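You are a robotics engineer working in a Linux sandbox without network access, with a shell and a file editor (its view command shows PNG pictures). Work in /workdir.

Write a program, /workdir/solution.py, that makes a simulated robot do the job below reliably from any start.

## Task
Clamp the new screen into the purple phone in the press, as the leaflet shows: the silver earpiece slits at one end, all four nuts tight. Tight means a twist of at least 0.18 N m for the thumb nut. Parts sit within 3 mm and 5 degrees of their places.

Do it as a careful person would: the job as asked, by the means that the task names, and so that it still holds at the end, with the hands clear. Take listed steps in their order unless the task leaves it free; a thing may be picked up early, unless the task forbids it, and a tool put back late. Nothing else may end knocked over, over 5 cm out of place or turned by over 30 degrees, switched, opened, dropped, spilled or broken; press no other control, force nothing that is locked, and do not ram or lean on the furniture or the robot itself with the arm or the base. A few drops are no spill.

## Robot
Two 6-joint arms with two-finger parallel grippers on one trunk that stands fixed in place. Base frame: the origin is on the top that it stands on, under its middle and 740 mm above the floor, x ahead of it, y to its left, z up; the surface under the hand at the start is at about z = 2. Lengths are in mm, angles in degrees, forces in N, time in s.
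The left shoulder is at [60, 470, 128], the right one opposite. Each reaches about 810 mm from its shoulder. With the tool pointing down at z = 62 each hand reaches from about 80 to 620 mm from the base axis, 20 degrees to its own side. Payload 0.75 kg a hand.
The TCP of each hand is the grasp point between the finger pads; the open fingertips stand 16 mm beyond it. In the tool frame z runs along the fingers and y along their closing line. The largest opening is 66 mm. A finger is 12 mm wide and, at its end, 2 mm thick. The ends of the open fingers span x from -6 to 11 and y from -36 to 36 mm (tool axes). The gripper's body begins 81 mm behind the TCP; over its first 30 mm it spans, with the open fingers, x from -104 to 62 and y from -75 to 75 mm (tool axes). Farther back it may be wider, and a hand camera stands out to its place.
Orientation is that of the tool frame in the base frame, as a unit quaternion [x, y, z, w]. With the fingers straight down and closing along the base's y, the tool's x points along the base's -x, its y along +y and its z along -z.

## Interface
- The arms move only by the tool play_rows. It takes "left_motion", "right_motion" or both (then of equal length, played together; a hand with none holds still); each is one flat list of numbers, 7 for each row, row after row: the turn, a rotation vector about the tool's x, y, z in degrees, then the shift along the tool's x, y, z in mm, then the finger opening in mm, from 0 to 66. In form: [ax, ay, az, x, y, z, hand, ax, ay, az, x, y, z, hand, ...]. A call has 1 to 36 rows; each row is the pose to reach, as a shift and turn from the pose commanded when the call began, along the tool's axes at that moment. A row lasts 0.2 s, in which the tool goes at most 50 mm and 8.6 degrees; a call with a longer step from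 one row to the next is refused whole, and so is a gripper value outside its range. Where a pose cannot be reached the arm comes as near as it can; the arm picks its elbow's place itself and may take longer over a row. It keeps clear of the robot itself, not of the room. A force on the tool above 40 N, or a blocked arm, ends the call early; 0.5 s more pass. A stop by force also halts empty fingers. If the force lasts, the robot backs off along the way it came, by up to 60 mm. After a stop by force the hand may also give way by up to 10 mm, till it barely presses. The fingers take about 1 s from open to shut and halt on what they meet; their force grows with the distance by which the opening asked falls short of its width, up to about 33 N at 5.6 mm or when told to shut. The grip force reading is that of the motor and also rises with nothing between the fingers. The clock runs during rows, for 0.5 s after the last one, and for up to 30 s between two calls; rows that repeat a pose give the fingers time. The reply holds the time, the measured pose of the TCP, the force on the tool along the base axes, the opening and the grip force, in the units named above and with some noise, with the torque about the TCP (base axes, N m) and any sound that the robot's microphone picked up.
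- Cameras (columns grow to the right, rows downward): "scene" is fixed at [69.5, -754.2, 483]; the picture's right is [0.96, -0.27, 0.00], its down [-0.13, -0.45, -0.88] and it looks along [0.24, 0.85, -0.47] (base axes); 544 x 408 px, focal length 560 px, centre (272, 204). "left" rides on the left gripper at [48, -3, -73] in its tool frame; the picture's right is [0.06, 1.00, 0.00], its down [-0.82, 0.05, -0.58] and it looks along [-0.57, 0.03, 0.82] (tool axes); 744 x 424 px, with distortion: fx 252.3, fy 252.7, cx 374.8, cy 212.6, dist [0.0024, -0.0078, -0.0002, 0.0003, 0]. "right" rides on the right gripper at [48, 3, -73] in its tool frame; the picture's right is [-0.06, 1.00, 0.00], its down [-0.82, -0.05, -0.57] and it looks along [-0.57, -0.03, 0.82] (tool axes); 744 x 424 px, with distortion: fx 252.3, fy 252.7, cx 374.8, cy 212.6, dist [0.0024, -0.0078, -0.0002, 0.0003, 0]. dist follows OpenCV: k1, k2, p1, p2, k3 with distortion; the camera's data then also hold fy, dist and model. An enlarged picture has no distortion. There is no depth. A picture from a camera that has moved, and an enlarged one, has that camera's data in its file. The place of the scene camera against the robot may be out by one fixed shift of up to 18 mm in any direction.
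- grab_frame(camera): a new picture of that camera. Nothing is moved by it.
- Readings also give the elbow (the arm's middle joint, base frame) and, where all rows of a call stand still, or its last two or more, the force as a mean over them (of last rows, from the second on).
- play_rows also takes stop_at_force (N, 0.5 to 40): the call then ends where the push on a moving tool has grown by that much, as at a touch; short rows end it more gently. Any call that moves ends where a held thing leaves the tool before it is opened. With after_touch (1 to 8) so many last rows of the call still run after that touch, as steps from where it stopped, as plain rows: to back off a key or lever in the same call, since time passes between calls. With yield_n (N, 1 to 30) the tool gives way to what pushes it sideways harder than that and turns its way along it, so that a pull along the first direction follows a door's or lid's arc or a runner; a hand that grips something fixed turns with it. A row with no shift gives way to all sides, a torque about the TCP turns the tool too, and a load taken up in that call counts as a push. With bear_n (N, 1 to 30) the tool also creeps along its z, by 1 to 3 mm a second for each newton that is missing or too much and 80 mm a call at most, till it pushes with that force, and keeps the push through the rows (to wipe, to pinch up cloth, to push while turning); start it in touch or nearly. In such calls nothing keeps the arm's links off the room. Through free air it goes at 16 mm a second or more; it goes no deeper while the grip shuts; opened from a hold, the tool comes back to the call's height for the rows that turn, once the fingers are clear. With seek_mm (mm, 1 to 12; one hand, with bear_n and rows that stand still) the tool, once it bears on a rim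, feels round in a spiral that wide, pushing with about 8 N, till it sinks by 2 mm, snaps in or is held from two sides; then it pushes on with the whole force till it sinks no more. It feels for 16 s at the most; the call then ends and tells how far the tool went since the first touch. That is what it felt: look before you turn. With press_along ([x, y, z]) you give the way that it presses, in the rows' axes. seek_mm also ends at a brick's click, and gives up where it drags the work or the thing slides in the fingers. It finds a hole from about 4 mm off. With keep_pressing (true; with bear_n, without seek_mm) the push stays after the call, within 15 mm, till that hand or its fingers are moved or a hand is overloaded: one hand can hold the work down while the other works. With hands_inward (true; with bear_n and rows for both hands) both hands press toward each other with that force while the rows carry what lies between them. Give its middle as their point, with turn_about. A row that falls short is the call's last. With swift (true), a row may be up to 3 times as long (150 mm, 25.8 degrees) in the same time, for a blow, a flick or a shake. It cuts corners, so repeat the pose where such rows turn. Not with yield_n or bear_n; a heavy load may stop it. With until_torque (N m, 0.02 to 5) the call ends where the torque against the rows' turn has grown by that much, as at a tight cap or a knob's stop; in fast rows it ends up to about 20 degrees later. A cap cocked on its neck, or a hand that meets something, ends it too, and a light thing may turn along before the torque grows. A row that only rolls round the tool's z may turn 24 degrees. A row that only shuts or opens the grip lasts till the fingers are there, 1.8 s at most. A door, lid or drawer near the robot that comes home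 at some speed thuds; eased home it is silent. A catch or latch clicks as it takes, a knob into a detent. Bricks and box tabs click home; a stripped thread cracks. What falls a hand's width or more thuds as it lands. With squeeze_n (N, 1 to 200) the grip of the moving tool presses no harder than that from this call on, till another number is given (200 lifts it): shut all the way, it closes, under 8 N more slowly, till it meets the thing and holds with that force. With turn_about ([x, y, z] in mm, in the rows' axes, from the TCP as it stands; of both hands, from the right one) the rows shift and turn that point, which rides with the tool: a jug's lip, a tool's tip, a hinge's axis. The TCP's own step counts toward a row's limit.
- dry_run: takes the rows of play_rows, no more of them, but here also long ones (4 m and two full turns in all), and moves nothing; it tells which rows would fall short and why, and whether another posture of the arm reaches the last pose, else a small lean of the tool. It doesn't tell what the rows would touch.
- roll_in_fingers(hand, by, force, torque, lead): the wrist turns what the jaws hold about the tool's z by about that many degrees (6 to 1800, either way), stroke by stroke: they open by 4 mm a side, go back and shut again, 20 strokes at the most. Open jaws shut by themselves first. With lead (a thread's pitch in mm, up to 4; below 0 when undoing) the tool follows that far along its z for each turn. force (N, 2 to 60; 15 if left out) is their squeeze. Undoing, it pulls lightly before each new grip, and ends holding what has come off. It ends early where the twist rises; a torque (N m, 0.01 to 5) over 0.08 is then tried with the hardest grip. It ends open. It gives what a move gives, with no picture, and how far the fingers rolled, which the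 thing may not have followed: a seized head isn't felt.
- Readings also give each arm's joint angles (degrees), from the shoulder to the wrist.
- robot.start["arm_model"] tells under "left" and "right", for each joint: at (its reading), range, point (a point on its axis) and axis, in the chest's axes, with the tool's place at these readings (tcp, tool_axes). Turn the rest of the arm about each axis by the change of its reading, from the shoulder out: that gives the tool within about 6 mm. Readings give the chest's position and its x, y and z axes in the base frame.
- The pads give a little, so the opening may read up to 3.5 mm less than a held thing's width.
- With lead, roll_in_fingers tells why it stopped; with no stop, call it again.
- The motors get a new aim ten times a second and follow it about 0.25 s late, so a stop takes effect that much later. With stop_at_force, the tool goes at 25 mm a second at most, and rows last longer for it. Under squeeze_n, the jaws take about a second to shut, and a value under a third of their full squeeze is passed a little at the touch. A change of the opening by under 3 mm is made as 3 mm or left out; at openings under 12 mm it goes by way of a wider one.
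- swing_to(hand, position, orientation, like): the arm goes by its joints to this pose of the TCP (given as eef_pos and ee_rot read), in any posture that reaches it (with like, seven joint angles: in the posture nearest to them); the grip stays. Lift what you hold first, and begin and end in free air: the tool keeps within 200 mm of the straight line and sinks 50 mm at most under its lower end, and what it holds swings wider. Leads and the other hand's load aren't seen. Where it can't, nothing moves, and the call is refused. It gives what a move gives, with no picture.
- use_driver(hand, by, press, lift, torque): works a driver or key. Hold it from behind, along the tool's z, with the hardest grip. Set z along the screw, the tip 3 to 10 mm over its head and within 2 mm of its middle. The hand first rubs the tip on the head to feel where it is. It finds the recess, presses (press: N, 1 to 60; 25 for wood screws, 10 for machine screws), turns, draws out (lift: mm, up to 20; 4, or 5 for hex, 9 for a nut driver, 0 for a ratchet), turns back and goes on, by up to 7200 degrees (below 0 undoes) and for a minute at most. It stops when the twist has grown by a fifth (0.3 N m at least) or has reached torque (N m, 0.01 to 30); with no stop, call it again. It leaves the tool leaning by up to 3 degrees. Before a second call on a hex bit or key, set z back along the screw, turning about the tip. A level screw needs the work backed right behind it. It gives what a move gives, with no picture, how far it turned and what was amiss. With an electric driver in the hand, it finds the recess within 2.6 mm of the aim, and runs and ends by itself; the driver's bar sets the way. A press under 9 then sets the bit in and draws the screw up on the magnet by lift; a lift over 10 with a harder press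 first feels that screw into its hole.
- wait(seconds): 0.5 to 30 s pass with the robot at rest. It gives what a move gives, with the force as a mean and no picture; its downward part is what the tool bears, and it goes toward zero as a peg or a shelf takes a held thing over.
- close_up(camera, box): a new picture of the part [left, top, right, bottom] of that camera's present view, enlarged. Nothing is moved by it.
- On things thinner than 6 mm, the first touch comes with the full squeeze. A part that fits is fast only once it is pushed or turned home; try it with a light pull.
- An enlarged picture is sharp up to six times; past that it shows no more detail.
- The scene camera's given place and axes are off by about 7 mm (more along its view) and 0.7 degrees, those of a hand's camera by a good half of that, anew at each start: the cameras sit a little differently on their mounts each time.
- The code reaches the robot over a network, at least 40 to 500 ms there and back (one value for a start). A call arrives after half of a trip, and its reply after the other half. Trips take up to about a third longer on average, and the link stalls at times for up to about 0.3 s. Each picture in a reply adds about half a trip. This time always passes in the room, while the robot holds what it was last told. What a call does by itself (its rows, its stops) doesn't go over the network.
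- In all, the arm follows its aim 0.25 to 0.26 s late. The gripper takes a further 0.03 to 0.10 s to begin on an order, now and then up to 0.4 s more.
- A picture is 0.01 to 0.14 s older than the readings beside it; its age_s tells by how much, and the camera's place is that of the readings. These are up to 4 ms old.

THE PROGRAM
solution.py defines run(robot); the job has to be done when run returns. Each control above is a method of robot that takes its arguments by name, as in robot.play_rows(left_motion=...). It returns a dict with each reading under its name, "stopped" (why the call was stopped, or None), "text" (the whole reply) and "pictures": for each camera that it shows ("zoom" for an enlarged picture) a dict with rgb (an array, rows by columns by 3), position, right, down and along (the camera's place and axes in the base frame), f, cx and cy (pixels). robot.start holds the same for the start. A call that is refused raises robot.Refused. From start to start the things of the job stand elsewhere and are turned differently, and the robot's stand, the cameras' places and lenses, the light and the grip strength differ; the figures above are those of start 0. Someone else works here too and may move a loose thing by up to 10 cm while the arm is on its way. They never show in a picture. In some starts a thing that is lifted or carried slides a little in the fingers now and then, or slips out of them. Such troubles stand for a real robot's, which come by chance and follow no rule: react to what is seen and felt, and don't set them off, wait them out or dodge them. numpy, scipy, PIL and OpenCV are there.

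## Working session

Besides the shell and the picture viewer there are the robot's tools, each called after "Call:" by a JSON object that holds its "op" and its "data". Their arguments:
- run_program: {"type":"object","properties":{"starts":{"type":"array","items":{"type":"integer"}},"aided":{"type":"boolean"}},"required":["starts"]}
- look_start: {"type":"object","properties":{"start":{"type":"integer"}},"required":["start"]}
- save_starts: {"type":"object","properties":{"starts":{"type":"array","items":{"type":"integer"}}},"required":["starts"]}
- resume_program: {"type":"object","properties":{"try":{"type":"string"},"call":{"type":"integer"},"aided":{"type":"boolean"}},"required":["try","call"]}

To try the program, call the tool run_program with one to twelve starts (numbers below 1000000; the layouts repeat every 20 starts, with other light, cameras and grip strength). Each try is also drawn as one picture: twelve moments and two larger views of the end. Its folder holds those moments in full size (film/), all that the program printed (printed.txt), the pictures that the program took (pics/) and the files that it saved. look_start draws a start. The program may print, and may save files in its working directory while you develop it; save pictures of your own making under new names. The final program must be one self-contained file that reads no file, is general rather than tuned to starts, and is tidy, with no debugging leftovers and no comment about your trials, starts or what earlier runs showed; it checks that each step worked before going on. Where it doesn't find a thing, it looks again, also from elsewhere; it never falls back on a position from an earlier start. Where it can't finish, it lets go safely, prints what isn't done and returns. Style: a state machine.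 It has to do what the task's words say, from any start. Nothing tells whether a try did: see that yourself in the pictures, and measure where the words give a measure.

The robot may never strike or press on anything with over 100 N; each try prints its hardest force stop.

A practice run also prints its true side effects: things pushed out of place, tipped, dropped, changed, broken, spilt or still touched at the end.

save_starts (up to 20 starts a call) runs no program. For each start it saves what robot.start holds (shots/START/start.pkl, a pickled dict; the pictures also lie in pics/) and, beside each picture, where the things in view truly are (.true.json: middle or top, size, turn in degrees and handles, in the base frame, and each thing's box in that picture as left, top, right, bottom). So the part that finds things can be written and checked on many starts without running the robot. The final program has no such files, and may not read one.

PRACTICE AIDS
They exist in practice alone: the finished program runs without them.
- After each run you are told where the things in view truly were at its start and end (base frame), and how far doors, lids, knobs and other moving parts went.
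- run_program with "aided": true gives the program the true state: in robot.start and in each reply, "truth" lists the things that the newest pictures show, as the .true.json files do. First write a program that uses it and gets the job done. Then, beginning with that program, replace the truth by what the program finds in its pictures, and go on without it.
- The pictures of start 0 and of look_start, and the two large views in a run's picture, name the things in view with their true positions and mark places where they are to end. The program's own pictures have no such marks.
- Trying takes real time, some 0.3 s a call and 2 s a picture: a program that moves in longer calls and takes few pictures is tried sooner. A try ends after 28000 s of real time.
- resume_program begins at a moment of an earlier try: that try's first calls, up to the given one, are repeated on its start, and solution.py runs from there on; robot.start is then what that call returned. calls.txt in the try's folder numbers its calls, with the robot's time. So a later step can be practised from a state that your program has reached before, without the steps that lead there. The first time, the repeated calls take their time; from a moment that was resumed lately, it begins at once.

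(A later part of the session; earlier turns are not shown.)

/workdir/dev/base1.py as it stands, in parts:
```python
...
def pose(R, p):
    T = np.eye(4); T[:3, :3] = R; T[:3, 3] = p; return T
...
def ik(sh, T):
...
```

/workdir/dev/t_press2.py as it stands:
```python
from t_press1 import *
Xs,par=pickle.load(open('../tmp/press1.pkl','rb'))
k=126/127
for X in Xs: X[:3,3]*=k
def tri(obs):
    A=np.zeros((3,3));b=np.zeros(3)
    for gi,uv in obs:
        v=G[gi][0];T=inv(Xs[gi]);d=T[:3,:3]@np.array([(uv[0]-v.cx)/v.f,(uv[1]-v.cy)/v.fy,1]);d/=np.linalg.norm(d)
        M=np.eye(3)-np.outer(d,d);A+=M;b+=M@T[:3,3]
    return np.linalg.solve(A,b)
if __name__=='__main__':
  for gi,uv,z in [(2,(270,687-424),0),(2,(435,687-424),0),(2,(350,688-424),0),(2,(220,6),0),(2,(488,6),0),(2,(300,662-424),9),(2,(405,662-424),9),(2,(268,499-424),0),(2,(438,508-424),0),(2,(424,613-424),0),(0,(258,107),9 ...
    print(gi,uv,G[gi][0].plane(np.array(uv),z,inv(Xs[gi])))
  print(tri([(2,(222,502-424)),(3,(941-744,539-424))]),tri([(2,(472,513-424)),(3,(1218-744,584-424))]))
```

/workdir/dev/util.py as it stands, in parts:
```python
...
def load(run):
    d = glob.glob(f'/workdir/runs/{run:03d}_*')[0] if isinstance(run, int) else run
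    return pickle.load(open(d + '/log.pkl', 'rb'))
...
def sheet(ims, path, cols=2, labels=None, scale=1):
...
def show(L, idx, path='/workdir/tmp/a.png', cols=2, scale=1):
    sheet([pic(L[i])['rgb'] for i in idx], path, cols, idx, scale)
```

```bash
cd /workdir; cat dev/util.py dev/fitdev.py; cat solution.py | tail -80
```

```text
import pickle, cv2, numpy as np, glob, json
def load(run):
    d = glob.glob(f'/workdir/runs/{run:03d}_*')[0] if isinstance(run, int) else run
    return pickle.load(open(d + '/log.pkl', 'rb'))
def pic(e):
    p = dict(next(iter(e['r']['pictures'].values())))
    p['rgb'] = cv2.imdecode(p['rgb'], 1)[:, :, ::-1].copy()
    return p
def sheet(ims, path, cols=2, labels=None, scale=1):
    h = max(i.shape[0] for i in ims); w = max(i.shape[1] for i in ims)
    rows = -(-len(ims) // cols)
    m = np.zeros((rows * h, cols * w, 3), np.uint8)
    for k, i in enumerate(ims):
        r, c = divmod(k, cols)
        m[r * h:r * h + i.shape[0], c * w:c * w + i.shape[1]] = i[:, :, ::-1]
        if labels is not None:
            cv2.putText(m, str(labels[k]), (c * w + 4, r * h + 16), 0, 0.55, (0, 0, 0), 3); cv2.putText(m, str(labels[k]), (c * w + 4, r * h + 16), 0, 0.55, (0, 255, 255), 1)
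    if scale != 1: m = cv2.resize(m, None, fx=scale, fy=scale, interpolation=cv2.INTER_AREA)
    cv2.imwrite(path, m)
def show(L, idx, path='/workdir/tmp/a.png', cols=2, scale=1):
    sheet([pic(L[i])['rgb'] for i in idx], path, cols, idx, scale)
from util import *
from base1 import pose, inv, rz, ry, rx, fk, ik, down
from scipy.spatial.transform import Rotation as Rot
from scipy.optimize import least_squares
np.set_printoptions(precision=2, suppress=True, linewidth=200)
def se3(x): return pose(Rot.from_rotvec(x[:3]).as_matrix(), x[3:])
def log3(T): return np.r_[Rot.from_matrix(T[:3,:3]).as_rotvec(degrees=True), T[:3,3]]
def ap(T, P): return P @ T[:3,:3].T + T[:3,3]
class View:
    def __init__(s, p):
        s.rgb = p['rgb']; s.f, s.cx, s.cy = p['f'], p['cx'], p['cy']; s.fy = p.get('fy', p['f']); s.dist = p.get('dist')
        s.T = pose(Rot.from_matrix(np.c_[p['right'], p['down'], p['along']]).as_matrix(), p['position'])
        s.im = cv2.GaussianBlur(s.rgb.astype(np.float32), (0, 0), 0.6)
        s.h, s.w = s.rgb.shape[:2]
    def proj(s, P, off=(0,0)):
        z = np.maximum(P[:, 2], 1e-3); x, y = P[:, 0] / z, P[:, 1] / z
        if s.dist is not None:
            k1, k2, p1, p2, k3 = s.dist; r2 = np.minimum(x * x + y * y, 4); g = 1 + k1 * r2 + k2 * r2 ** 2 + k3 * r2 ** 3
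            x, y = x * g + 2 * p1 * x * y + p2 * (r2 + 2 * x * x), y * g + p1 * (r2 + 2 * y * y) + 2 * p2 * x * y
        return np.c_[s.f * x + s.cx + off[0], s.fy * y + s.cy + off[1]]
    def plane(s, uv, z, T=None):
        T = s.T if T is None else T
        uv = np.atleast_2d(uv); d = np.c_[(uv[:, 0] - s.cx) / s.f, (uv[:, 1] - s.cy) / s.fy, np.ones(len(uv))] @ T[:3, :3].T
        return T[:3, 3] + d * ((z - T[2, 3]) / d[:, 2])[:, None]
    def measure(s, uv, n, R, kind, W):
        # kind 0: signed step (inside minus outside of feature W), 1: ridge, 2: unsigned
        k = np.arange(-R - 3, R + 4, dtype=np.float32); t = np.c_[-n[:, 1], n[:, 0]]
        prof = 0
        for o in (-1.5, 0, 1.5):
            g = (uv + o * t)[:, None, :] + n[:, None, :] * k[None, :, None]
            prof = prof + cv2.remap(s.im, g[..., 0].astype(np.float32), g[..., 1].astype(np.float32), cv2.INTER_LINEAR, borderMode=cv2.BORDER_REPLICATE) / 3
        f = (prof * W[:, None, :]).sum(2)
        step = f[:, 1:-3] - f[:, 3:-1]; ridge = 2 * f[:, 2:-2] - f[:, :-4] - f[:, 4:]
        mag = np.linalg.norm(prof[:, 1:-3] - prof[:, 3:-1], axis=2)
        r = np.where((kind == 0)[:, None], step, np.where((kind == 1)[:, None], ridge, mag))
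        kk = k[2:-2]
        j = np.argmax((r * np.exp(-0.5 * (kk / (0.8 * R)) ** 2))[:, 1:-1] * ((r[:, 1:-1] >= r[:, :-2]) & (r[:, 1:-1] >= r[:, 2:])), 1) + 1
        i = np.arange(len(uv)); a, b, c = r[i, j - 1], r[i, j], r[i, j + 1]
        d = kk[j] + np.clip(0.5 * (a - c) / np.minimum(a - 2 * b + c, -1e-6), -1, 1)
        return d, b
def rrect(L, W, r, z, n=(24, 12, 4)):
    P, N = [], []
    for sx, sy, a0 in ((1, 1, 0), (-1, 1, 90), (-1, -1, 180), (1, -1, 270)):
        for a in np.radians(a0 + (np.arange(n[2]) + .5) * 90 / max(n[2],1)):
            P.append([sx * (L / 2 - r) + r * np.cos(a), sy * (W / 2 - r) + r * np.sin(a), z]); N.append([np.cos(a), np.sin(a), 0])
    for s in (1, -1):
        for u in (np.arange(n[0]) + .5) / n[0] * 2 - 1: P.append([u * (L / 2 - r), s * W / 2, z]); N.append([0, s, 0])
        for u in (np.arange(n[1]) + .5) / n[1] * 2 - 1: P.append([s * L / 2, u * (W / 2 - r), z]); N.append([s, 0, 0])
    return np.array(P, float), np.array(N, float)
def circ(r, z, n=24, c=(0, 0)):
    a = (np.arange(n) + .5) * 2 * np.pi / n; N = np.c_[np.cos(a), np.sin(a), 0 * a]
    return N * r + [c[0], c[1], z], N
def poly(V, z, n=8):
    V = np.array(V, float); P, N = [], []
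    for a, b in zip(V, np.roll(V, -1, 0)):
        t = (b - a) / np.linalg.norm(b - a)
        for u in np.linspace(.12, .88, n): P.append([*(a + u * (b - a)), z]); N.append([t[1], -t[0], 0])
    return np.array(P), np.array(N)
LUM = np.array([.33, .34, .33])
def E(PN, kind, W=LUM, vis=None, T=None, name=''):
    P, N = PN
    T = np.cross([0, 0, 1.], N) if T is None else T
    return dict(P=P, N=N, T=T, kind=np.full(len(P), kind), W=np.tile(W, (len(P), 1)), vis=np.ones(len(P), bool) if vis is None else vis, name=np.array([name] * len(P)))
def cat(es): return {k: np.concatenate([e[k] for e in es]) for k in es[0]}
def facing(PN, c): return ((c - PN[0]) * PN[1]).sum(1) / np.linalg.norm(c - PN[0], axis=1)
def sides(r, z0, z1, ctr, c, n=6):
    d = c[:2] - ctr; D = np.linalg.norm(d); a = np.arctan2(d[1], d[0]); b = np.arccos(min(r / D, 1)); P, N = [], []
    for s in (1, -1):
        nn = np.array([np.cos(a + s * b), np.sin(a + s * b), 0])
        for z in np.linspace(z0, z1, n): P.append(nn * r + [ctr[0], ctr[1], z]); N.append(nn)
    return np.array(P), np.array(N)
def observe(v, X, e, R, thr=8, mask=None):
    Pc = ap(X, e['P']); uv = v.proj(Pc); t = v.proj(ap(X, e['P'] + 0.05 * e['T'])) - uv
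    t /= np.linalg.norm(t, axis=1)[:, None] + 1e-12; n = np.c_[t[:, 1], -t[:, 0]]
    n *= np.sign((n * (v.proj(ap(X, e['P'] + 0.05 * e['N'])) - uv)).sum(1))[:, None]
    ok = e['vis'] & (Pc[:, 2] > 5) & (uv > 4).all(1) & (uv[:, 0] < v.w - 5) & (uv[:, 1] < v.h - 5) & (np.abs(Pc[:,0]) < 1.7*Pc[:,2]) & (np.abs(Pc[:,1]) < 1.0*Pc[:,2])
    if mask is not None: ok &= ~mask(v, uv, Pc)
    d, s = v.measure(np.clip(uv,-1e4,1e4), n, R, e['kind'], e['W'])
    ok &= s > thr
    return dict(ok=ok, uv=uv + n * d[:, None], n=n, pred=uv, d=d, s=s)
def bundle(groups, model, par, free, Rs=(12, 6, 4, 3), mask=None, thr=8, verbose=True):
    # groups: list of [X, [views]]
    par = dict(par)
    for R in Rs:
        obs = [[observe(v, X, model(par, inv(X)[:3, 3]), R, thr, mask) for v in vs] for X, vs in groups]
        x = np.zeros(6 * len(groups) + len(free))
        def res_g(gi, xg, xp):
            p = dict(par)
            for k, d in zip(free, xp): p[k] = par.get(k,0) + d
            X = groups[gi][0] @ se3(xg); e = model(p, inv(groups[gi][0])[:3, 3]); out = []
            for v, o in zip(groups[gi][1], obs[gi]):
                off = (p.get('zu',0),p.get('zv',0)) if v.dist is None else (p.get('fu',0),p.get('fv',0))
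                out.append(((v.proj(ap(X, e['P'][o['ok']]),off) - o['uv'][o['ok']]) * o['n'][o['ok']]).sum(1))
            return np.concatenate(out)
        G = len(groups)
        for it in range(6):
            H = np.eye(len(x)) * 1e-4; b = np.zeros(len(x)); allr = []
            for gi in range(G):
                xg, xp = x[6 * gi:6 * gi + 6], x[6 * G:]; r = res_g(gi, xg, xp); allr.append(r)
                J = np.array([(res_g(gi, xg + d[:6], xp + d[6:]) - r) / 1e-5 for d in np.eye(6 + len(free)) * 1e-5]).T
                c = max(R / 3 / (1 + it), 0.35); w = 1 / (1 + (r / c) ** 2) ** 2
                idx = np.r_[6 * gi:6 * gi + 6, 6 * G:len(x)]
                H[np.ix_(idx, idx)] += J.T @ (w[:, None] * J); b[idx] += J.T @ (w * r)
            x -= np.linalg.solve(H, b)
        for gi in range(G): groups[gi][0] = groups[gi][0] @ se3(x[6 * gi:6 * gi + 6])
        for k, d in zip(free, x[6 * G:]): par[k] = par.get(k,0) + d
        r = np.concatenate(allr)
        if verbose: print(R, len(r), 'med', np.median(np.abs(r)).round(3), 'inl', (np.abs(r) < 1).mean().round(2), {k: round(float(par[k]), 3) for k in free})
    return par
def draw(v, X, e, R=3, mask=None, thr=8):
    o = observe(v, X, e, R, thr, mask); im = v.rgb.copy()
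    for u, ok, d, vis in zip(o['pred'], o['ok'], o['d'], e['vis']):
        if vis and np.abs(u).max() < 5000: cv2.circle(im, tuple(int(a) for a in np.round(u * 16)), 20, (0, 255, 0) if ok and abs(d) < 1 else (255, 0, 255) if ok else (0, 120, 255), -1, cv2.LINE_AA, 4)
    return im
def groups_of(L, tag):
    G = []
    for i, e in enumerate(L):
        if e['r']['pictures'] and e['tag'] == tag:
            if e['name'] == 'grab_frame': G.append([])
            v = View(pic(e)); v.i = i; v.cam = e['kw']['camera']; G[-1].append(v)
    return G
    bend = np.arccos(c); off = np.arctan2(UP[0], UP[2])
    q0 = np.arctan2(w[1], w[0])
    q1 = np.arctan2(np.hypot(w[0], w[1]), w[2]) - np.arctan2(FORE * np.sin(bend), a + FORE * c) - off
    q = np.degrees([q0, q1, bend + off])
    M = (rz(q[0]) @ ry(q[1] + q[2])).T @ T[:3, :3]
    return np.r_[q, np.degrees([np.arctan2(M[1, 2], M[0, 2]), np.arccos(M[2, 2]), np.arctan2(M[2, 1], -M[2, 0])])]
class Arm:
    def __init__(s, robot, h):
        s.robot, s.h = robot, h
        s.sh = np.array([60, 470 if h == 'left' else -470, 128.])
        s.read(robot.start); s.qc = s.q.copy(); s.g = 66
    def read(s, r):
        s.T = pose(Rot.from_quat(r[s.h + '_ee_rot']).as_matrix(), r[s.h + '_eef_pos']); s.q = ik(s.sh, s.T); s.r = r
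    def play(s, qs, tag=None, gs=None, **kw):
        for k in range(0, len(qs), 36):
            part = qs[k:k + 36]
            B = inv(fk(s.sh, s.qc)); rows = []
            for i, q in enumerate(part):
                D = B @ fk(s.sh, q)
                rows += list(Rot.from_matrix(D[:3, :3]).as_rotvec(degrees=True)) + list(D[:3, 3]) + [s.g if gs is None else gs[k + i]]
            r = call(s.robot, 'play_rows', tag=dict(h=s.h, qs=np.array(part), q0=s.qc, tag=tag), **{s.h + '_motion': [float(v) for v in rows]}, **kw)
            s.qc = np.array(part[-1]); s.read(r)
            odd = [(k, v) for k, v in r.items() if not k.startswith(('left_', 'right_', 'chest', 'text', 'pictures', 'truth')) and 'joints allow' not in k and v is not None]
            print(s.h, tag, 'q', s.q, 'cmd-read', s.qc - s.q, 'F', r[s.h + '_force'], odd, round(LOG[-1]['dt'], 1))
        return r
    def swing(s, T):
        r = call(s.robot, 'swing_to', tag=dict(h=s.h, T=T), hand=s.h, position=[float(v) for v in T[:3, 3]], orientation=[float(v) for v in Rot.from_matrix(T[:3, :3]).as_quat()])
        s.qc = ik(s.sh, T); s.read(r)
        print('swing', s.qc - s.q, r['t'], LOG[-1]['dt'], r['text'][-300:])
    def go(s, T, hold=1, tag=None, g=None):
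        if g is not None: s.g = g
        q = ik(s.sh, T); A = fk(s.sh, s.qc)
        n = int(max(1, np.ceil(np.linalg.norm(T[:3, 3] - A[:3, 3]) / 40), np.ceil(np.abs(Rot.from_matrix(A[:3, :3].T @ T[:3, :3]).magnitude()) * 57.3 / 7), np.ceil(abs((q[5] - q[0]) - (s.qc[5] - s.qc[0])) / 7)))
        qs = [s.qc + (q - s.qc) * i / n for i in range(1, n + 1)]
        qs = qs + [q] * hold
        for k in range(0, len(qs), 20):
            r = s.play(qs[k:k + 20], tag)
        return r
def zoom_at(robot, h, pic, P, size_mm, tag=None, dp=(0, 0)):
    d = np.array(P, float) - pic['position']
    z = d @ pic['along']
    u = pic['cx'] + pic['f'] * (d @ pic['right']) / z + dp[0]; v = pic['cy'] + pic['f'] * (d @ pic['down']) / z + dp[1]
    hh = max(424 / 12, pic['f'] * size_mm / z / 2); hw = hh * 744 / 424
    hw = min(hw, 372); hh = min(hh, 212)
    u = np.clip(u, hw, 744 - hw); v = np.clip(v, hh, 424 - hh)
    return call(robot, 'close_up', tag=tag, camera=h, box=[float(u - hw), float(v - hh), float(u + hw), float(v + hh)])
def run(robot):
    L, R = Arm(robot, 'left'), Arm(robot, 'right')
    th = {t['name']: t for t in robot.start['truth']}
    C = (np.array(th['base pad']['centre']) + th['new screen']['centre']) / 2 - [127, 22, -4]
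    def frame(h, tag=None):
        return call(robot, 'grab_frame', tag=tag, camera=h)['pictures'][h]
    try:
        R.swing(down([280, -330, 230], 30))
        for A, s in ((L, 1), (R, -1)):
            A.swing(down([280, 330 * s, 230], -30 * s))
            for x, y, z, dy, pitch in [(280, 330, 230, 0, 0), (150, 300, 200, 20, 0), (150, 280, 110, -10, 0), (270, 270, 100, 0, 0), (400, 280, 130, 10, 0), (390, 140, 130, -10, 0), (390, 110, 230, 0, -10), (300, 100, 130, 0, 0), (200, 130, 130, 0, 0), (230, 60, 140, 0, -15), (240, 60, 220, 30, 10), (300, 40, 140, 150, 0)]:
                p = np.array([x, y * s, z]); yaw = np.degrees(np.arctan2(C[1] - p[1], C[0] - p[0])) + dy * s
                if np.hypot(*(p - C)[:2]) < 100: yaw = -90 * s + dy * s
                q0 = np.degrees(np.arctan2(p[1] - 470 * s, p[0] - 60))
                if abs((yaw - q0 + 180) % 360 - 180) > 160: yaw = q0 - 160 * s
                T = down(p, yaw, pitch); q = ik(A.sh, T)
                if q is None or q[4] > 120: continue
                A.go(T, hold=1)
                A.play([A.q + [0, -1, -0.6, 0, 0, 0]])
                frame(A.h, 'cal')
            A.go(down([280, 330 * s, 130], -30 * s))
            for g in (66, 30):
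                A.g = g; A.play([A.qc] * 2)
                frame(A.h, 'fingers')
                call(robot, 'close_up', tag='fingers', camera=A.h, box=[250, 130, 500, 272])
            A.go(down([280, 330 * s, 230], -30 * s), g=66)
        L.go(down([250, 150, 150], -60))
        q0 = L.qc.copy(); dq = np.array([1, 1, -1.5, 1, 1, 1])
        for k in range(4):
            L.play([q0 - 2 * dq] * 2 + [q0] * 2, 'rep')
        for k in range(14):
            L.play([q0 + 0.12 * k * dq], 'ramp')
    finally:
        dump()
```

View /workdir/start0/pics/000_scene.png

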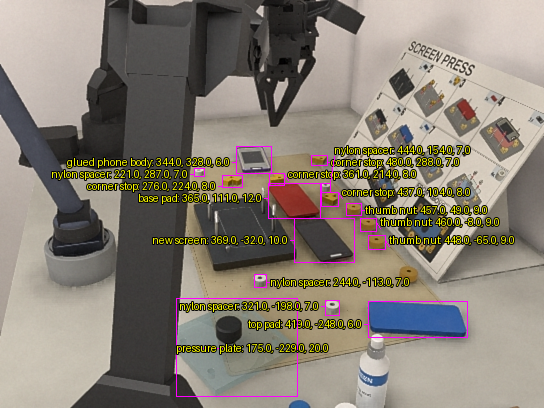

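```bash
cd /workdir/dev; cat t_cal1.py t_press3.py; python3 -c "
from util import *
L=load('/workdir/runs/007_start0')
idx=[i for i,e in enumerate(L) if e['r']['pictures'] and e['tag']=='cal']
print(idx)
show(L,idx[:6],'/workdir/tmp/a.png',2)
show(L,idx[6:12],'/workdir/tmp/b.png',2)
"
```

```text
from t_press3 import *
import sys
Xs,par=pickle.load(open('../tmp/press3.pkl','rb'))
par['zu']=par['zv']=0
def m2(p,c):
    es=[E(rrect(p['Lo'],p['Wo'],p['ro'],0),1,name='line')]
    PN=rrect(p['L'],p['W'],p['r'],p['zt'],(30,20,3)); es.append(E(PN,0,-LUM,facing(PN,c)<-0.05,name='base'))
    return cat(es)
res={}
for s in (0,1,3,6,7,12):
    L=load(f'../runs/007_start{s}')
    th={t['name']:t for t in L[0]['r'].get('truth',[])} or {t['name']:t for t in json.load(open(f'../shots/{s}/pics/000_scene.true.json'))['things']}
    C=(np.array(th['base pad']['centre'])+th['new screen']['centre'])/2-[127,22,-4]
    ims=[];res[s]=[]
    for vs in groups_of(L,'cal'):
        v=vs[0]; best=None
        q=None
        sh=np.array([60,470 if v.cam=='left' else -470,128.])
        d=v.T[:3,3]-sh; a=np.array([-d[1],d[0],0]); a/=np.linalg.norm(a)
        for ang in (3,5.5):
         for dx,dy in ((0,0),(-14,0),(14,0),(0,14),(0,-14),(14,14),(-14,-14),(14,-14),(-14,14)):
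            Rr=Rot.from_rotvec(a*ang,degrees=True).as_matrix()
            Tt=pose(Rr@v.T[:3,:3],v.T[:3,3]+[0,0,-12]-d/np.linalg.norm(d)*8)
            g=[[inv(Tt)@pose(rz(90),C+[dx,dy,0]),[v]]]
            try:
                bundle(g,m2,par,[],Rs=(20,8),mask=finger,verbose=False)
            except Exception: continue
            e=m2(par,inv(g[0][0])[:3,3]); o=observe(v,g[0][0],e,3,5,finger); sc=(o['ok']&(abs(o['d'])<0.8)).sum()
            if best is None or sc>best[0]: best=(sc,g[0][0],(o['ok']&(abs(o['d'])<0.8)).sum()/max(o['ok'].sum(),1))
            if best[0]>110 and best[2]>0.9: break
         if best and best[0]>110 and best[2]>0.9: break
        g=[[best[1],[v]]]; bundle(g,m1,par,[],Rs=(3,2),mask=finger,verbose=False)
        W=v.T@g[0][0]
        print(s,v.cam,v.T[:3,3],best[0],round(best[2],2),(Rot.from_matrix(W[:3,:3]@rz(-90))).as_rotvec(degrees=True),W[:3,3],flush=True)
        res[s].append((v.cam,v.T,g[0][0],best[0],best[2],v.i))
        ims.append(draw(v,g[0][0],m1(par,inv(g[0][0])[:3,3]),3,finger))
    sheet(ims,f'../tmp/cal{s}.png',4,scale=0.6)
pickle.dump(res,open('../tmp/cal1.pkl','wb'))
from t_press2 import *
def m1(p,c):
    es=[E(rrect(p['Lo'],p['Wo'],p['ro'],0),1,name='line')]
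    PN=rrect(p['L'],p['W'],p['r'],p['zt'],(30,20,3)); es.append(E(PN,0,-LUM,facing(PN,c)<-0.05,name='base'))
    PN=rrect(p['Lb'],p['Wb'],p['r'],-p['H'],(30,20,3)); es.append(E(PN,0,-LUM,facing(PN,c)>0.05,name='foot'))
    for sx in (1,-1):
        for sy in (1,-1):
            b=np.array([sx*p['bx'],sy*p['by']])
            es.append(E(circ(p['br0'],p['bh'],12,b),2,name='tip'))
            PN=sides(p['br'],p['bh']-14,p['bh']-4,b,c); es.append(E(PN,2,T=np.tile([0,0,1.],(len(PN[0]),1)),name='thread'))
            s=p['ps']; q=np.array([sx*p['px'],sy*p['py']])
            es.append(E(poly(q+np.array([[-s,-s],[s,-s],[s,s],[-s,s]])/2,p['ph'],3),2,name='peg'))
    return cat(es)
if __name__=='__main__':
  par=dict(Lo=126,Wo=60,ro=7,L=200,W=130,r=6,zt=0,Lb=200,Wb=130,H=14,bx=32,by=46,bh=46.5,br0=1.8,br=3,px=70,py=37,ph=9,ps=3.5)
  groups=[[X,vs] for X,vs in zip(Xs,G)]
  par=bundle(groups,m1,par,['L','W','r','bx','by','bh','px','py','ph'],Rs=(15,10,6),mask=finger)
  par=bundle(groups,m1,par,['Wo','ro','L','W','r','bx','by','bh','px','py','ph','ps','br','br0','zu','zv'],Rs=(6,4,3,3),mask=finger)
  pickle.dump(([g[0] for g in groups],par),open('../tmp/press3.pkl','wb'))
  for X,vs in groups: print(log3(vs[0].T@X))
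  sheet([draw(groups[a][1][b],groups[a][0],m1(par,inv(groups[a][0])[:3,3]),3,finger) for a,b in [(2,0),(2,1),(1,4),(3,3),(4,0),(4,2),(6,3),(6,0)]],'../tmp/a.png')
[4, 7, 10, 13, 16, 19, 22, 25, 28, 31, 34, 37, 49, 52, 55, 58, 61, 64, 67, 70, 73, 76, 79, 82]
```

View /workdir/tmp/a.png

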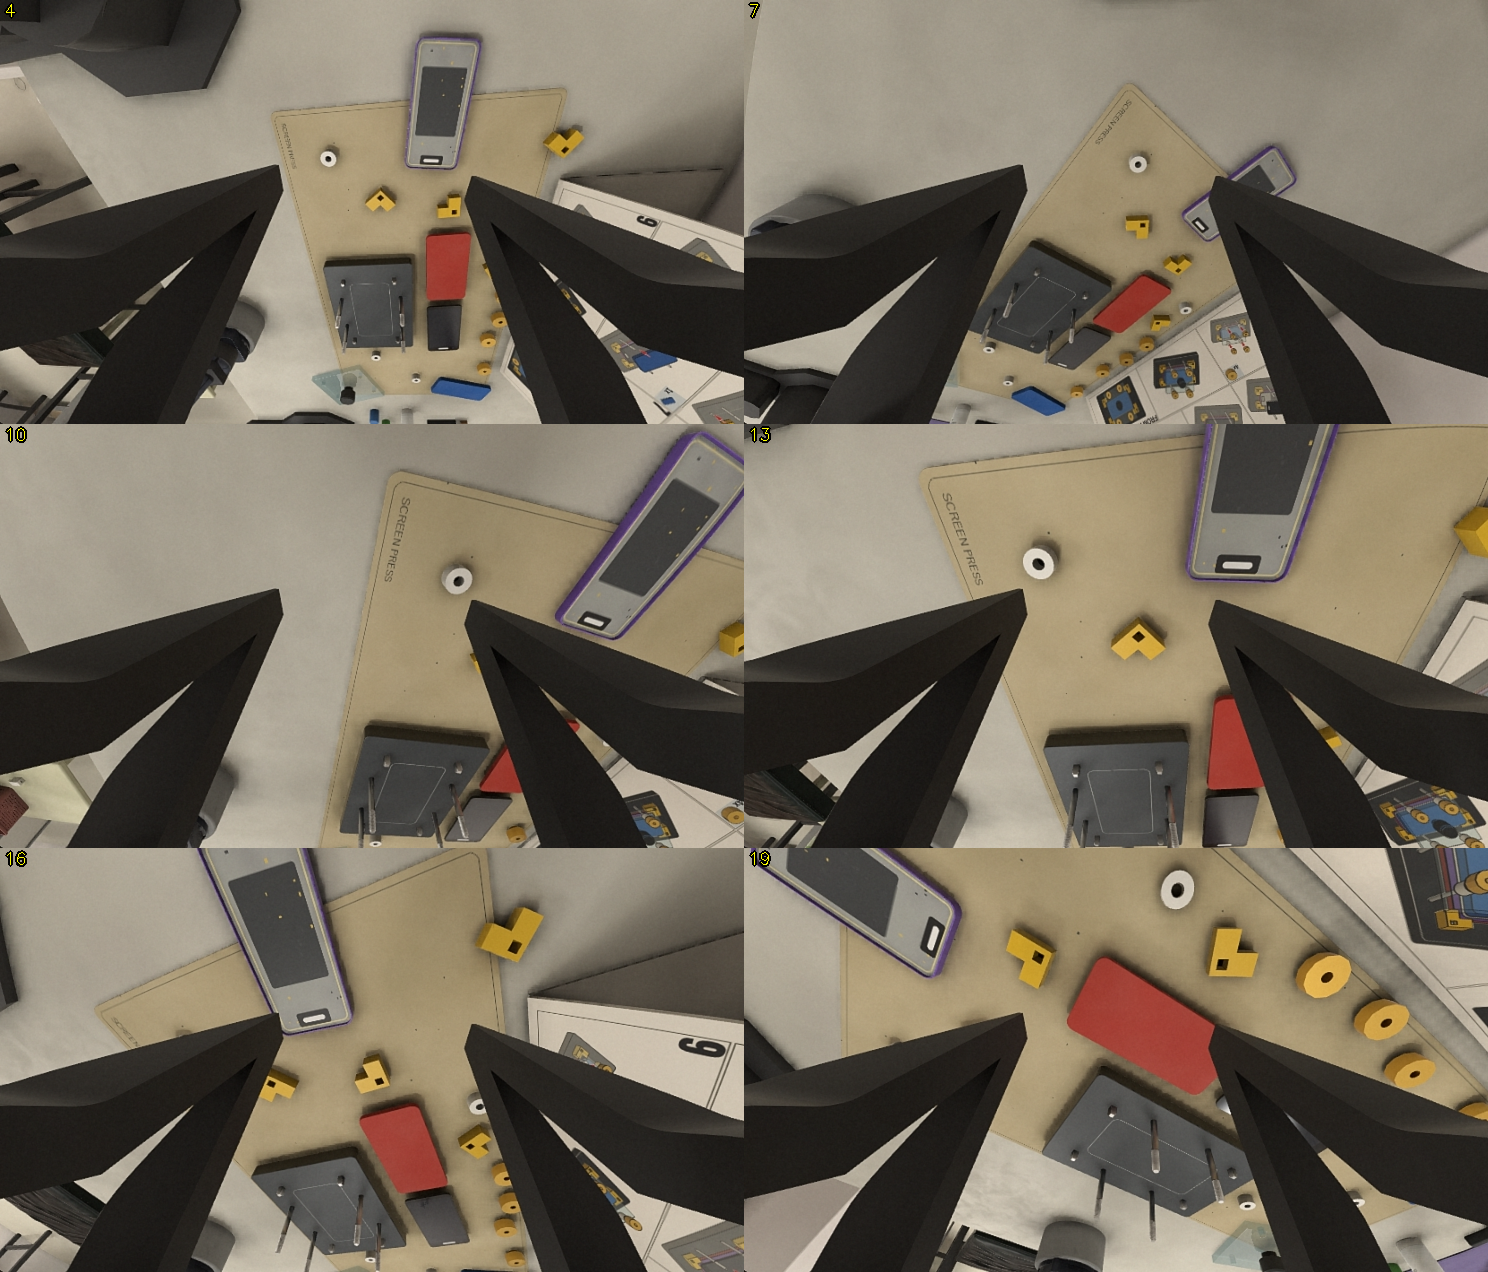

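View /workdir/tmp/b.png

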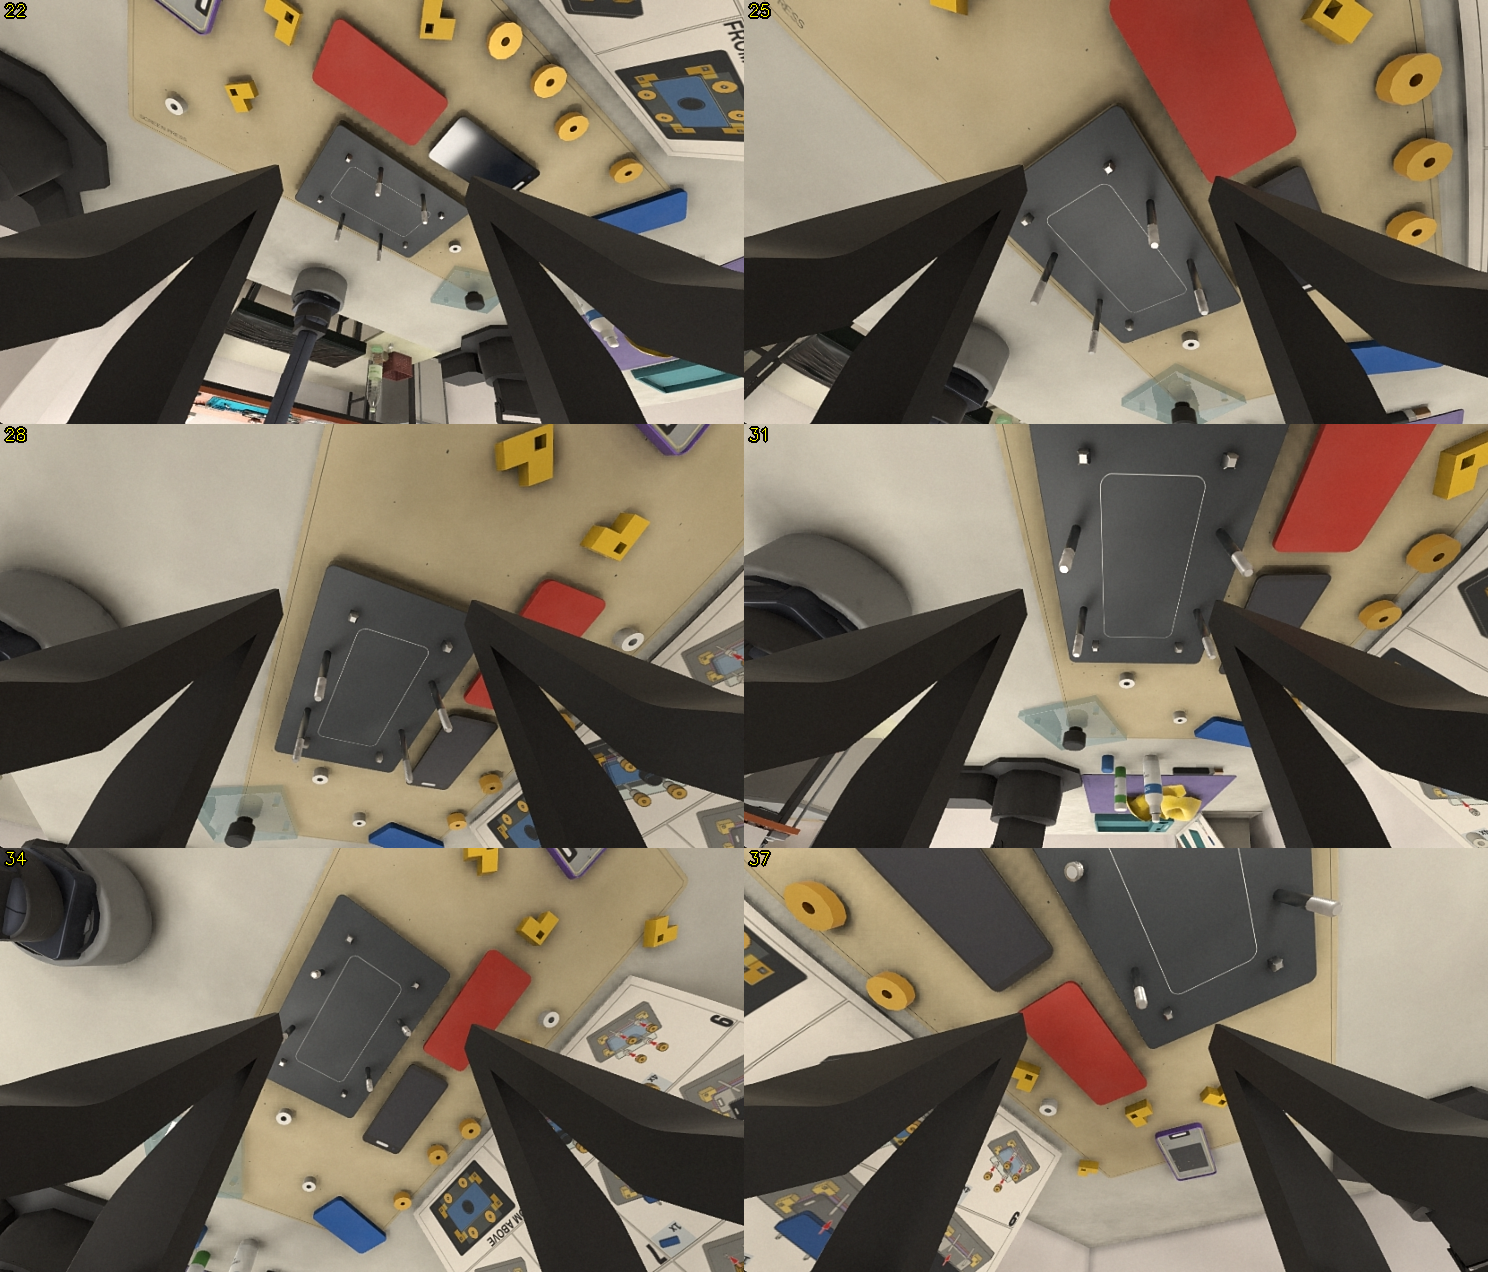

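```bash
cd /workdir/dev; cat t_press2.py | head -20; python3 -c "
from util import *
ims=[];lab=[]
for s in range(20):
    ims.append(cv2.imread(f'../shots/{s}/pics/000_left.png')[:,:,::-1]); lab.append(s)
sheet(ims,'/workdir/tmp/a.png',4,lab,0.55)
np.set_printoptions(precision=2, suppress=True, linewidth=200)
from base1 import *
for s in (0,3):
  L=load(f'../runs/007_start{s}')
  for e in L:
    if isinstance(e['tag'],dict) and e['tag'].get('tag') in ('rep','ramp'):
        r=e['r']; T=pose(Rot.from_quat(r['left_ee_rot']).as_matrix(), r['left_eef_pos']); q=ik(np.array([60,470,128.]),T)
        print(e['tag']['tag'], q, e['tag']['qs'][-1]-q, r['t'])
"
```

```text
from t_press1 import *
Xs,par=pickle.load(open('../tmp/press1.pkl','rb'))
k=126/127
for X in Xs: X[:3,3]*=k
def tri(obs):
    A=np.zeros((3,3));b=np.zeros(3)
    for gi,uv in obs:
        v=G[gi][0];T=inv(Xs[gi]);d=T[:3,:3]@np.array([(uv[0]-v.cx)/v.f,(uv[1]-v.cy)/v.fy,1]);d/=np.linalg.norm(d)
        M=np.eye(3)-np.outer(d,d);A+=M;b+=M@T[:3,3]
    return np.linalg.solve(A,b)
if __name__=='__main__':
  for gi,uv,z in [(2,(270,687-424),0),(2,(435,687-424),0),(2,(350,688-424),0),(2,(220,6),0),(2,(488,6),0),(2,(300,662-424),9),(2,(405,662-424),9),(2,(268,499-424),0),(2,(438,508-424),0),(2,(424,613-424),0),(0,(258,107),9),(0,(421,112),9)]:
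    print(gi,uv,G[gi][0].plane(np.array(uv),z,inv(Xs[gi])))
  print(tri([(2,(222,502-424)),(3,(941-744,539-424))]),tri([(2,(472,513-424)),(3,(1218-744,584-424))]))
rep [-59.57   4.48 100.89  -0.17  75.85   0.58] [ 0.27 -0.31 -0.96  0.17  0.04  0.12] 96.4
rep [-59.39   4.47 100.89  -0.21  75.71   0.67] [ 0.09 -0.29 -0.96  0.21  0.18  0.03] 97.8
rep [-59.48   4.58 100.73   0.04  76.03   0.67] [ 0.18 -0.4  -0.8  -0.04 -0.14  0.03] 99.2
rep [-59.47   4.63 100.65  -0.33  75.99   0.36] [ 0.17 -0.45 -0.72  0.33 -0.1   0.34] 100.6
ramp [-59.47   4.65 100.6   -0.33  76.02   0.36] [ 0.17 -0.47 -0.67  0.33 -0.13  0.34] 101.4
ramp [-59.38   4.67 100.51  -0.33  76.09   0.45] [ 0.2  -0.37 -0.76  0.45 -0.07  0.37] 102.2
ramp [-59.39   4.85 100.42  -0.12  76.11   0.9 ] [ 0.33 -0.43 -0.85  0.36  0.02  0.04] 103.0
ramp [-59.18   4.9  100.31  -0.11  76.17   1.1 ] [ 0.24 -0.36 -0.93  0.47  0.09 -0.04] 103.8
ramp [-59.01   5.07 100.04   0.1   76.38   1.22] [ 0.19 -0.41 -0.83  0.38 -0.01 -0.04] 104.6
ramp [-58.81   5.28  99.78   0.1   76.43   1.42] [ 0.11 -0.5  -0.76  0.5   0.07 -0.12] 105.4
ramp [-58.71   5.33  99.72   0.31  76.55   1.62] [ 0.13 -0.43 -0.87  0.41  0.06 -0.2 ] 106.2
ramp [-58.63   5.45  99.46   0.32  76.68   1.71] [ 0.17 -0.43 -0.8   0.52  0.05 -0.17] 107.0
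ramp [-58.55   5.52  99.44   0.53  76.75   1.83] [ 0.21 -0.38 -0.95  0.43  0.1  -0.17] 107.8
ramp [-58.47   5.55  99.36   0.79  76.8    1.85] [ 0.25 -0.29 -1.06  0.29  0.17 -0.07] 108.6
ramp [-58.33   5.64  99.25   0.84  76.98   1.98] [ 0.23 -0.26 -1.12  0.36  0.11 -0.08] 109.5
ramp [-58.22   5.79  99.04   0.89  77.2    2.07] [ 0.24 -0.29 -1.09  0.43  0.02 -0.05] 110.2
ramp [-58.05   5.84  98.83   0.9   77.35   2.25] [ 0.19 -0.22 -1.07  0.54 -0.01 -0.11] 111.0
ramp [-58.     5.9   98.78   1.49  77.25   2.31] [ 0.26 -0.16 -1.19  0.07  0.2  -0.05] 111.8
rep [-59.2    4.34 101.25  -0.16  75.63   0.84] [-0.1  -0.16 -1.32  0.16  0.26 -0.14] 124.3
rep [-59.23   4.57 101.06  -0.18  75.85   0.56] [-0.07 -0.39 -1.14  0.18  0.04  0.14] 126.0
rep [-59.44   4.27 101.16  -0.27  75.73   0.53] [ 0.14 -0.09 -1.24  0.27  0.16  0.17] 127.7
rep [-59.34   4.57 100.82  -0.08  76.14   0.59] [ 0.03 -0.39 -0.89  0.08 -0.25  0.11] 129.4
ramp [-59.34   4.61 100.76  -0.08  76.17   0.58] [ 0.04 -0.43 -0.83  0.08 -0.28  0.12] 130.4
ramp [-59.34   4.75 100.57  -0.08  76.22   0.58] [ 0.16 -0.45 -0.82  0.2  -0.2   0.24] 131.5
ramp [-59.17   4.84 100.44   0.14  76.37   0.89] [ 0.11 -0.42 -0.87  0.1  -0.24  0.05] 132.6
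ramp [-59.1    4.77 100.5    0.09  76.22   1.04] [ 0.16 -0.24 -1.11  0.27  0.03  0.02] 133.7
ramp [-59.02   5.03 100.21   0.09  76.25   0.95] [ 0.2  -0.37 -1.01  0.39  0.12  0.23] 134.7
ramp [-58.82   5.04 100.15   0.2   76.35   1.13] [ 0.12 -0.26 -1.13  0.4   0.14  0.17] 135.8
ramp [-58.83   5.18  99.93   0.51  76.59   1.2 ] [ 0.25 -0.29 -1.09  0.21  0.02  0.22] 136.9
ramp [-58.66   5.19  99.95   0.57  76.47   1.2 ] [ 0.2  -0.17 -1.28  0.27  0.26  0.34] 138.0
ramp [-58.52   5.6   99.27   0.83  77.01   1.28] [ 0.18 -0.46 -0.78  0.13 -0.16  0.38] 139.1
ramp [-58.36   5.66  99.16   0.83  77.05   1.44] [ 0.14 -0.41 -0.85  0.25 -0.08  0.34] 140.1
ramp [-58.35   5.69  99.1    0.83  77.08   1.46] [ 0.25 -0.31 -0.97  0.37  0.01  0.44] 141.2
ramp [-58.02   5.79  99.02   1.27  77.02   1.84] [ 0.04 -0.29 -1.07  0.05  0.19  0.18] 142.2
ramp [-57.94   5.96  98.82   1.22  77.15   2.03] [ 0.08 -0.34 -1.05  0.22  0.18  0.11] 143.3
ramp [-57.81   6.25  98.46   1.37  77.42   2.12] [ 0.07 -0.51 -0.87  0.19  0.03  0.14] 144.4
```

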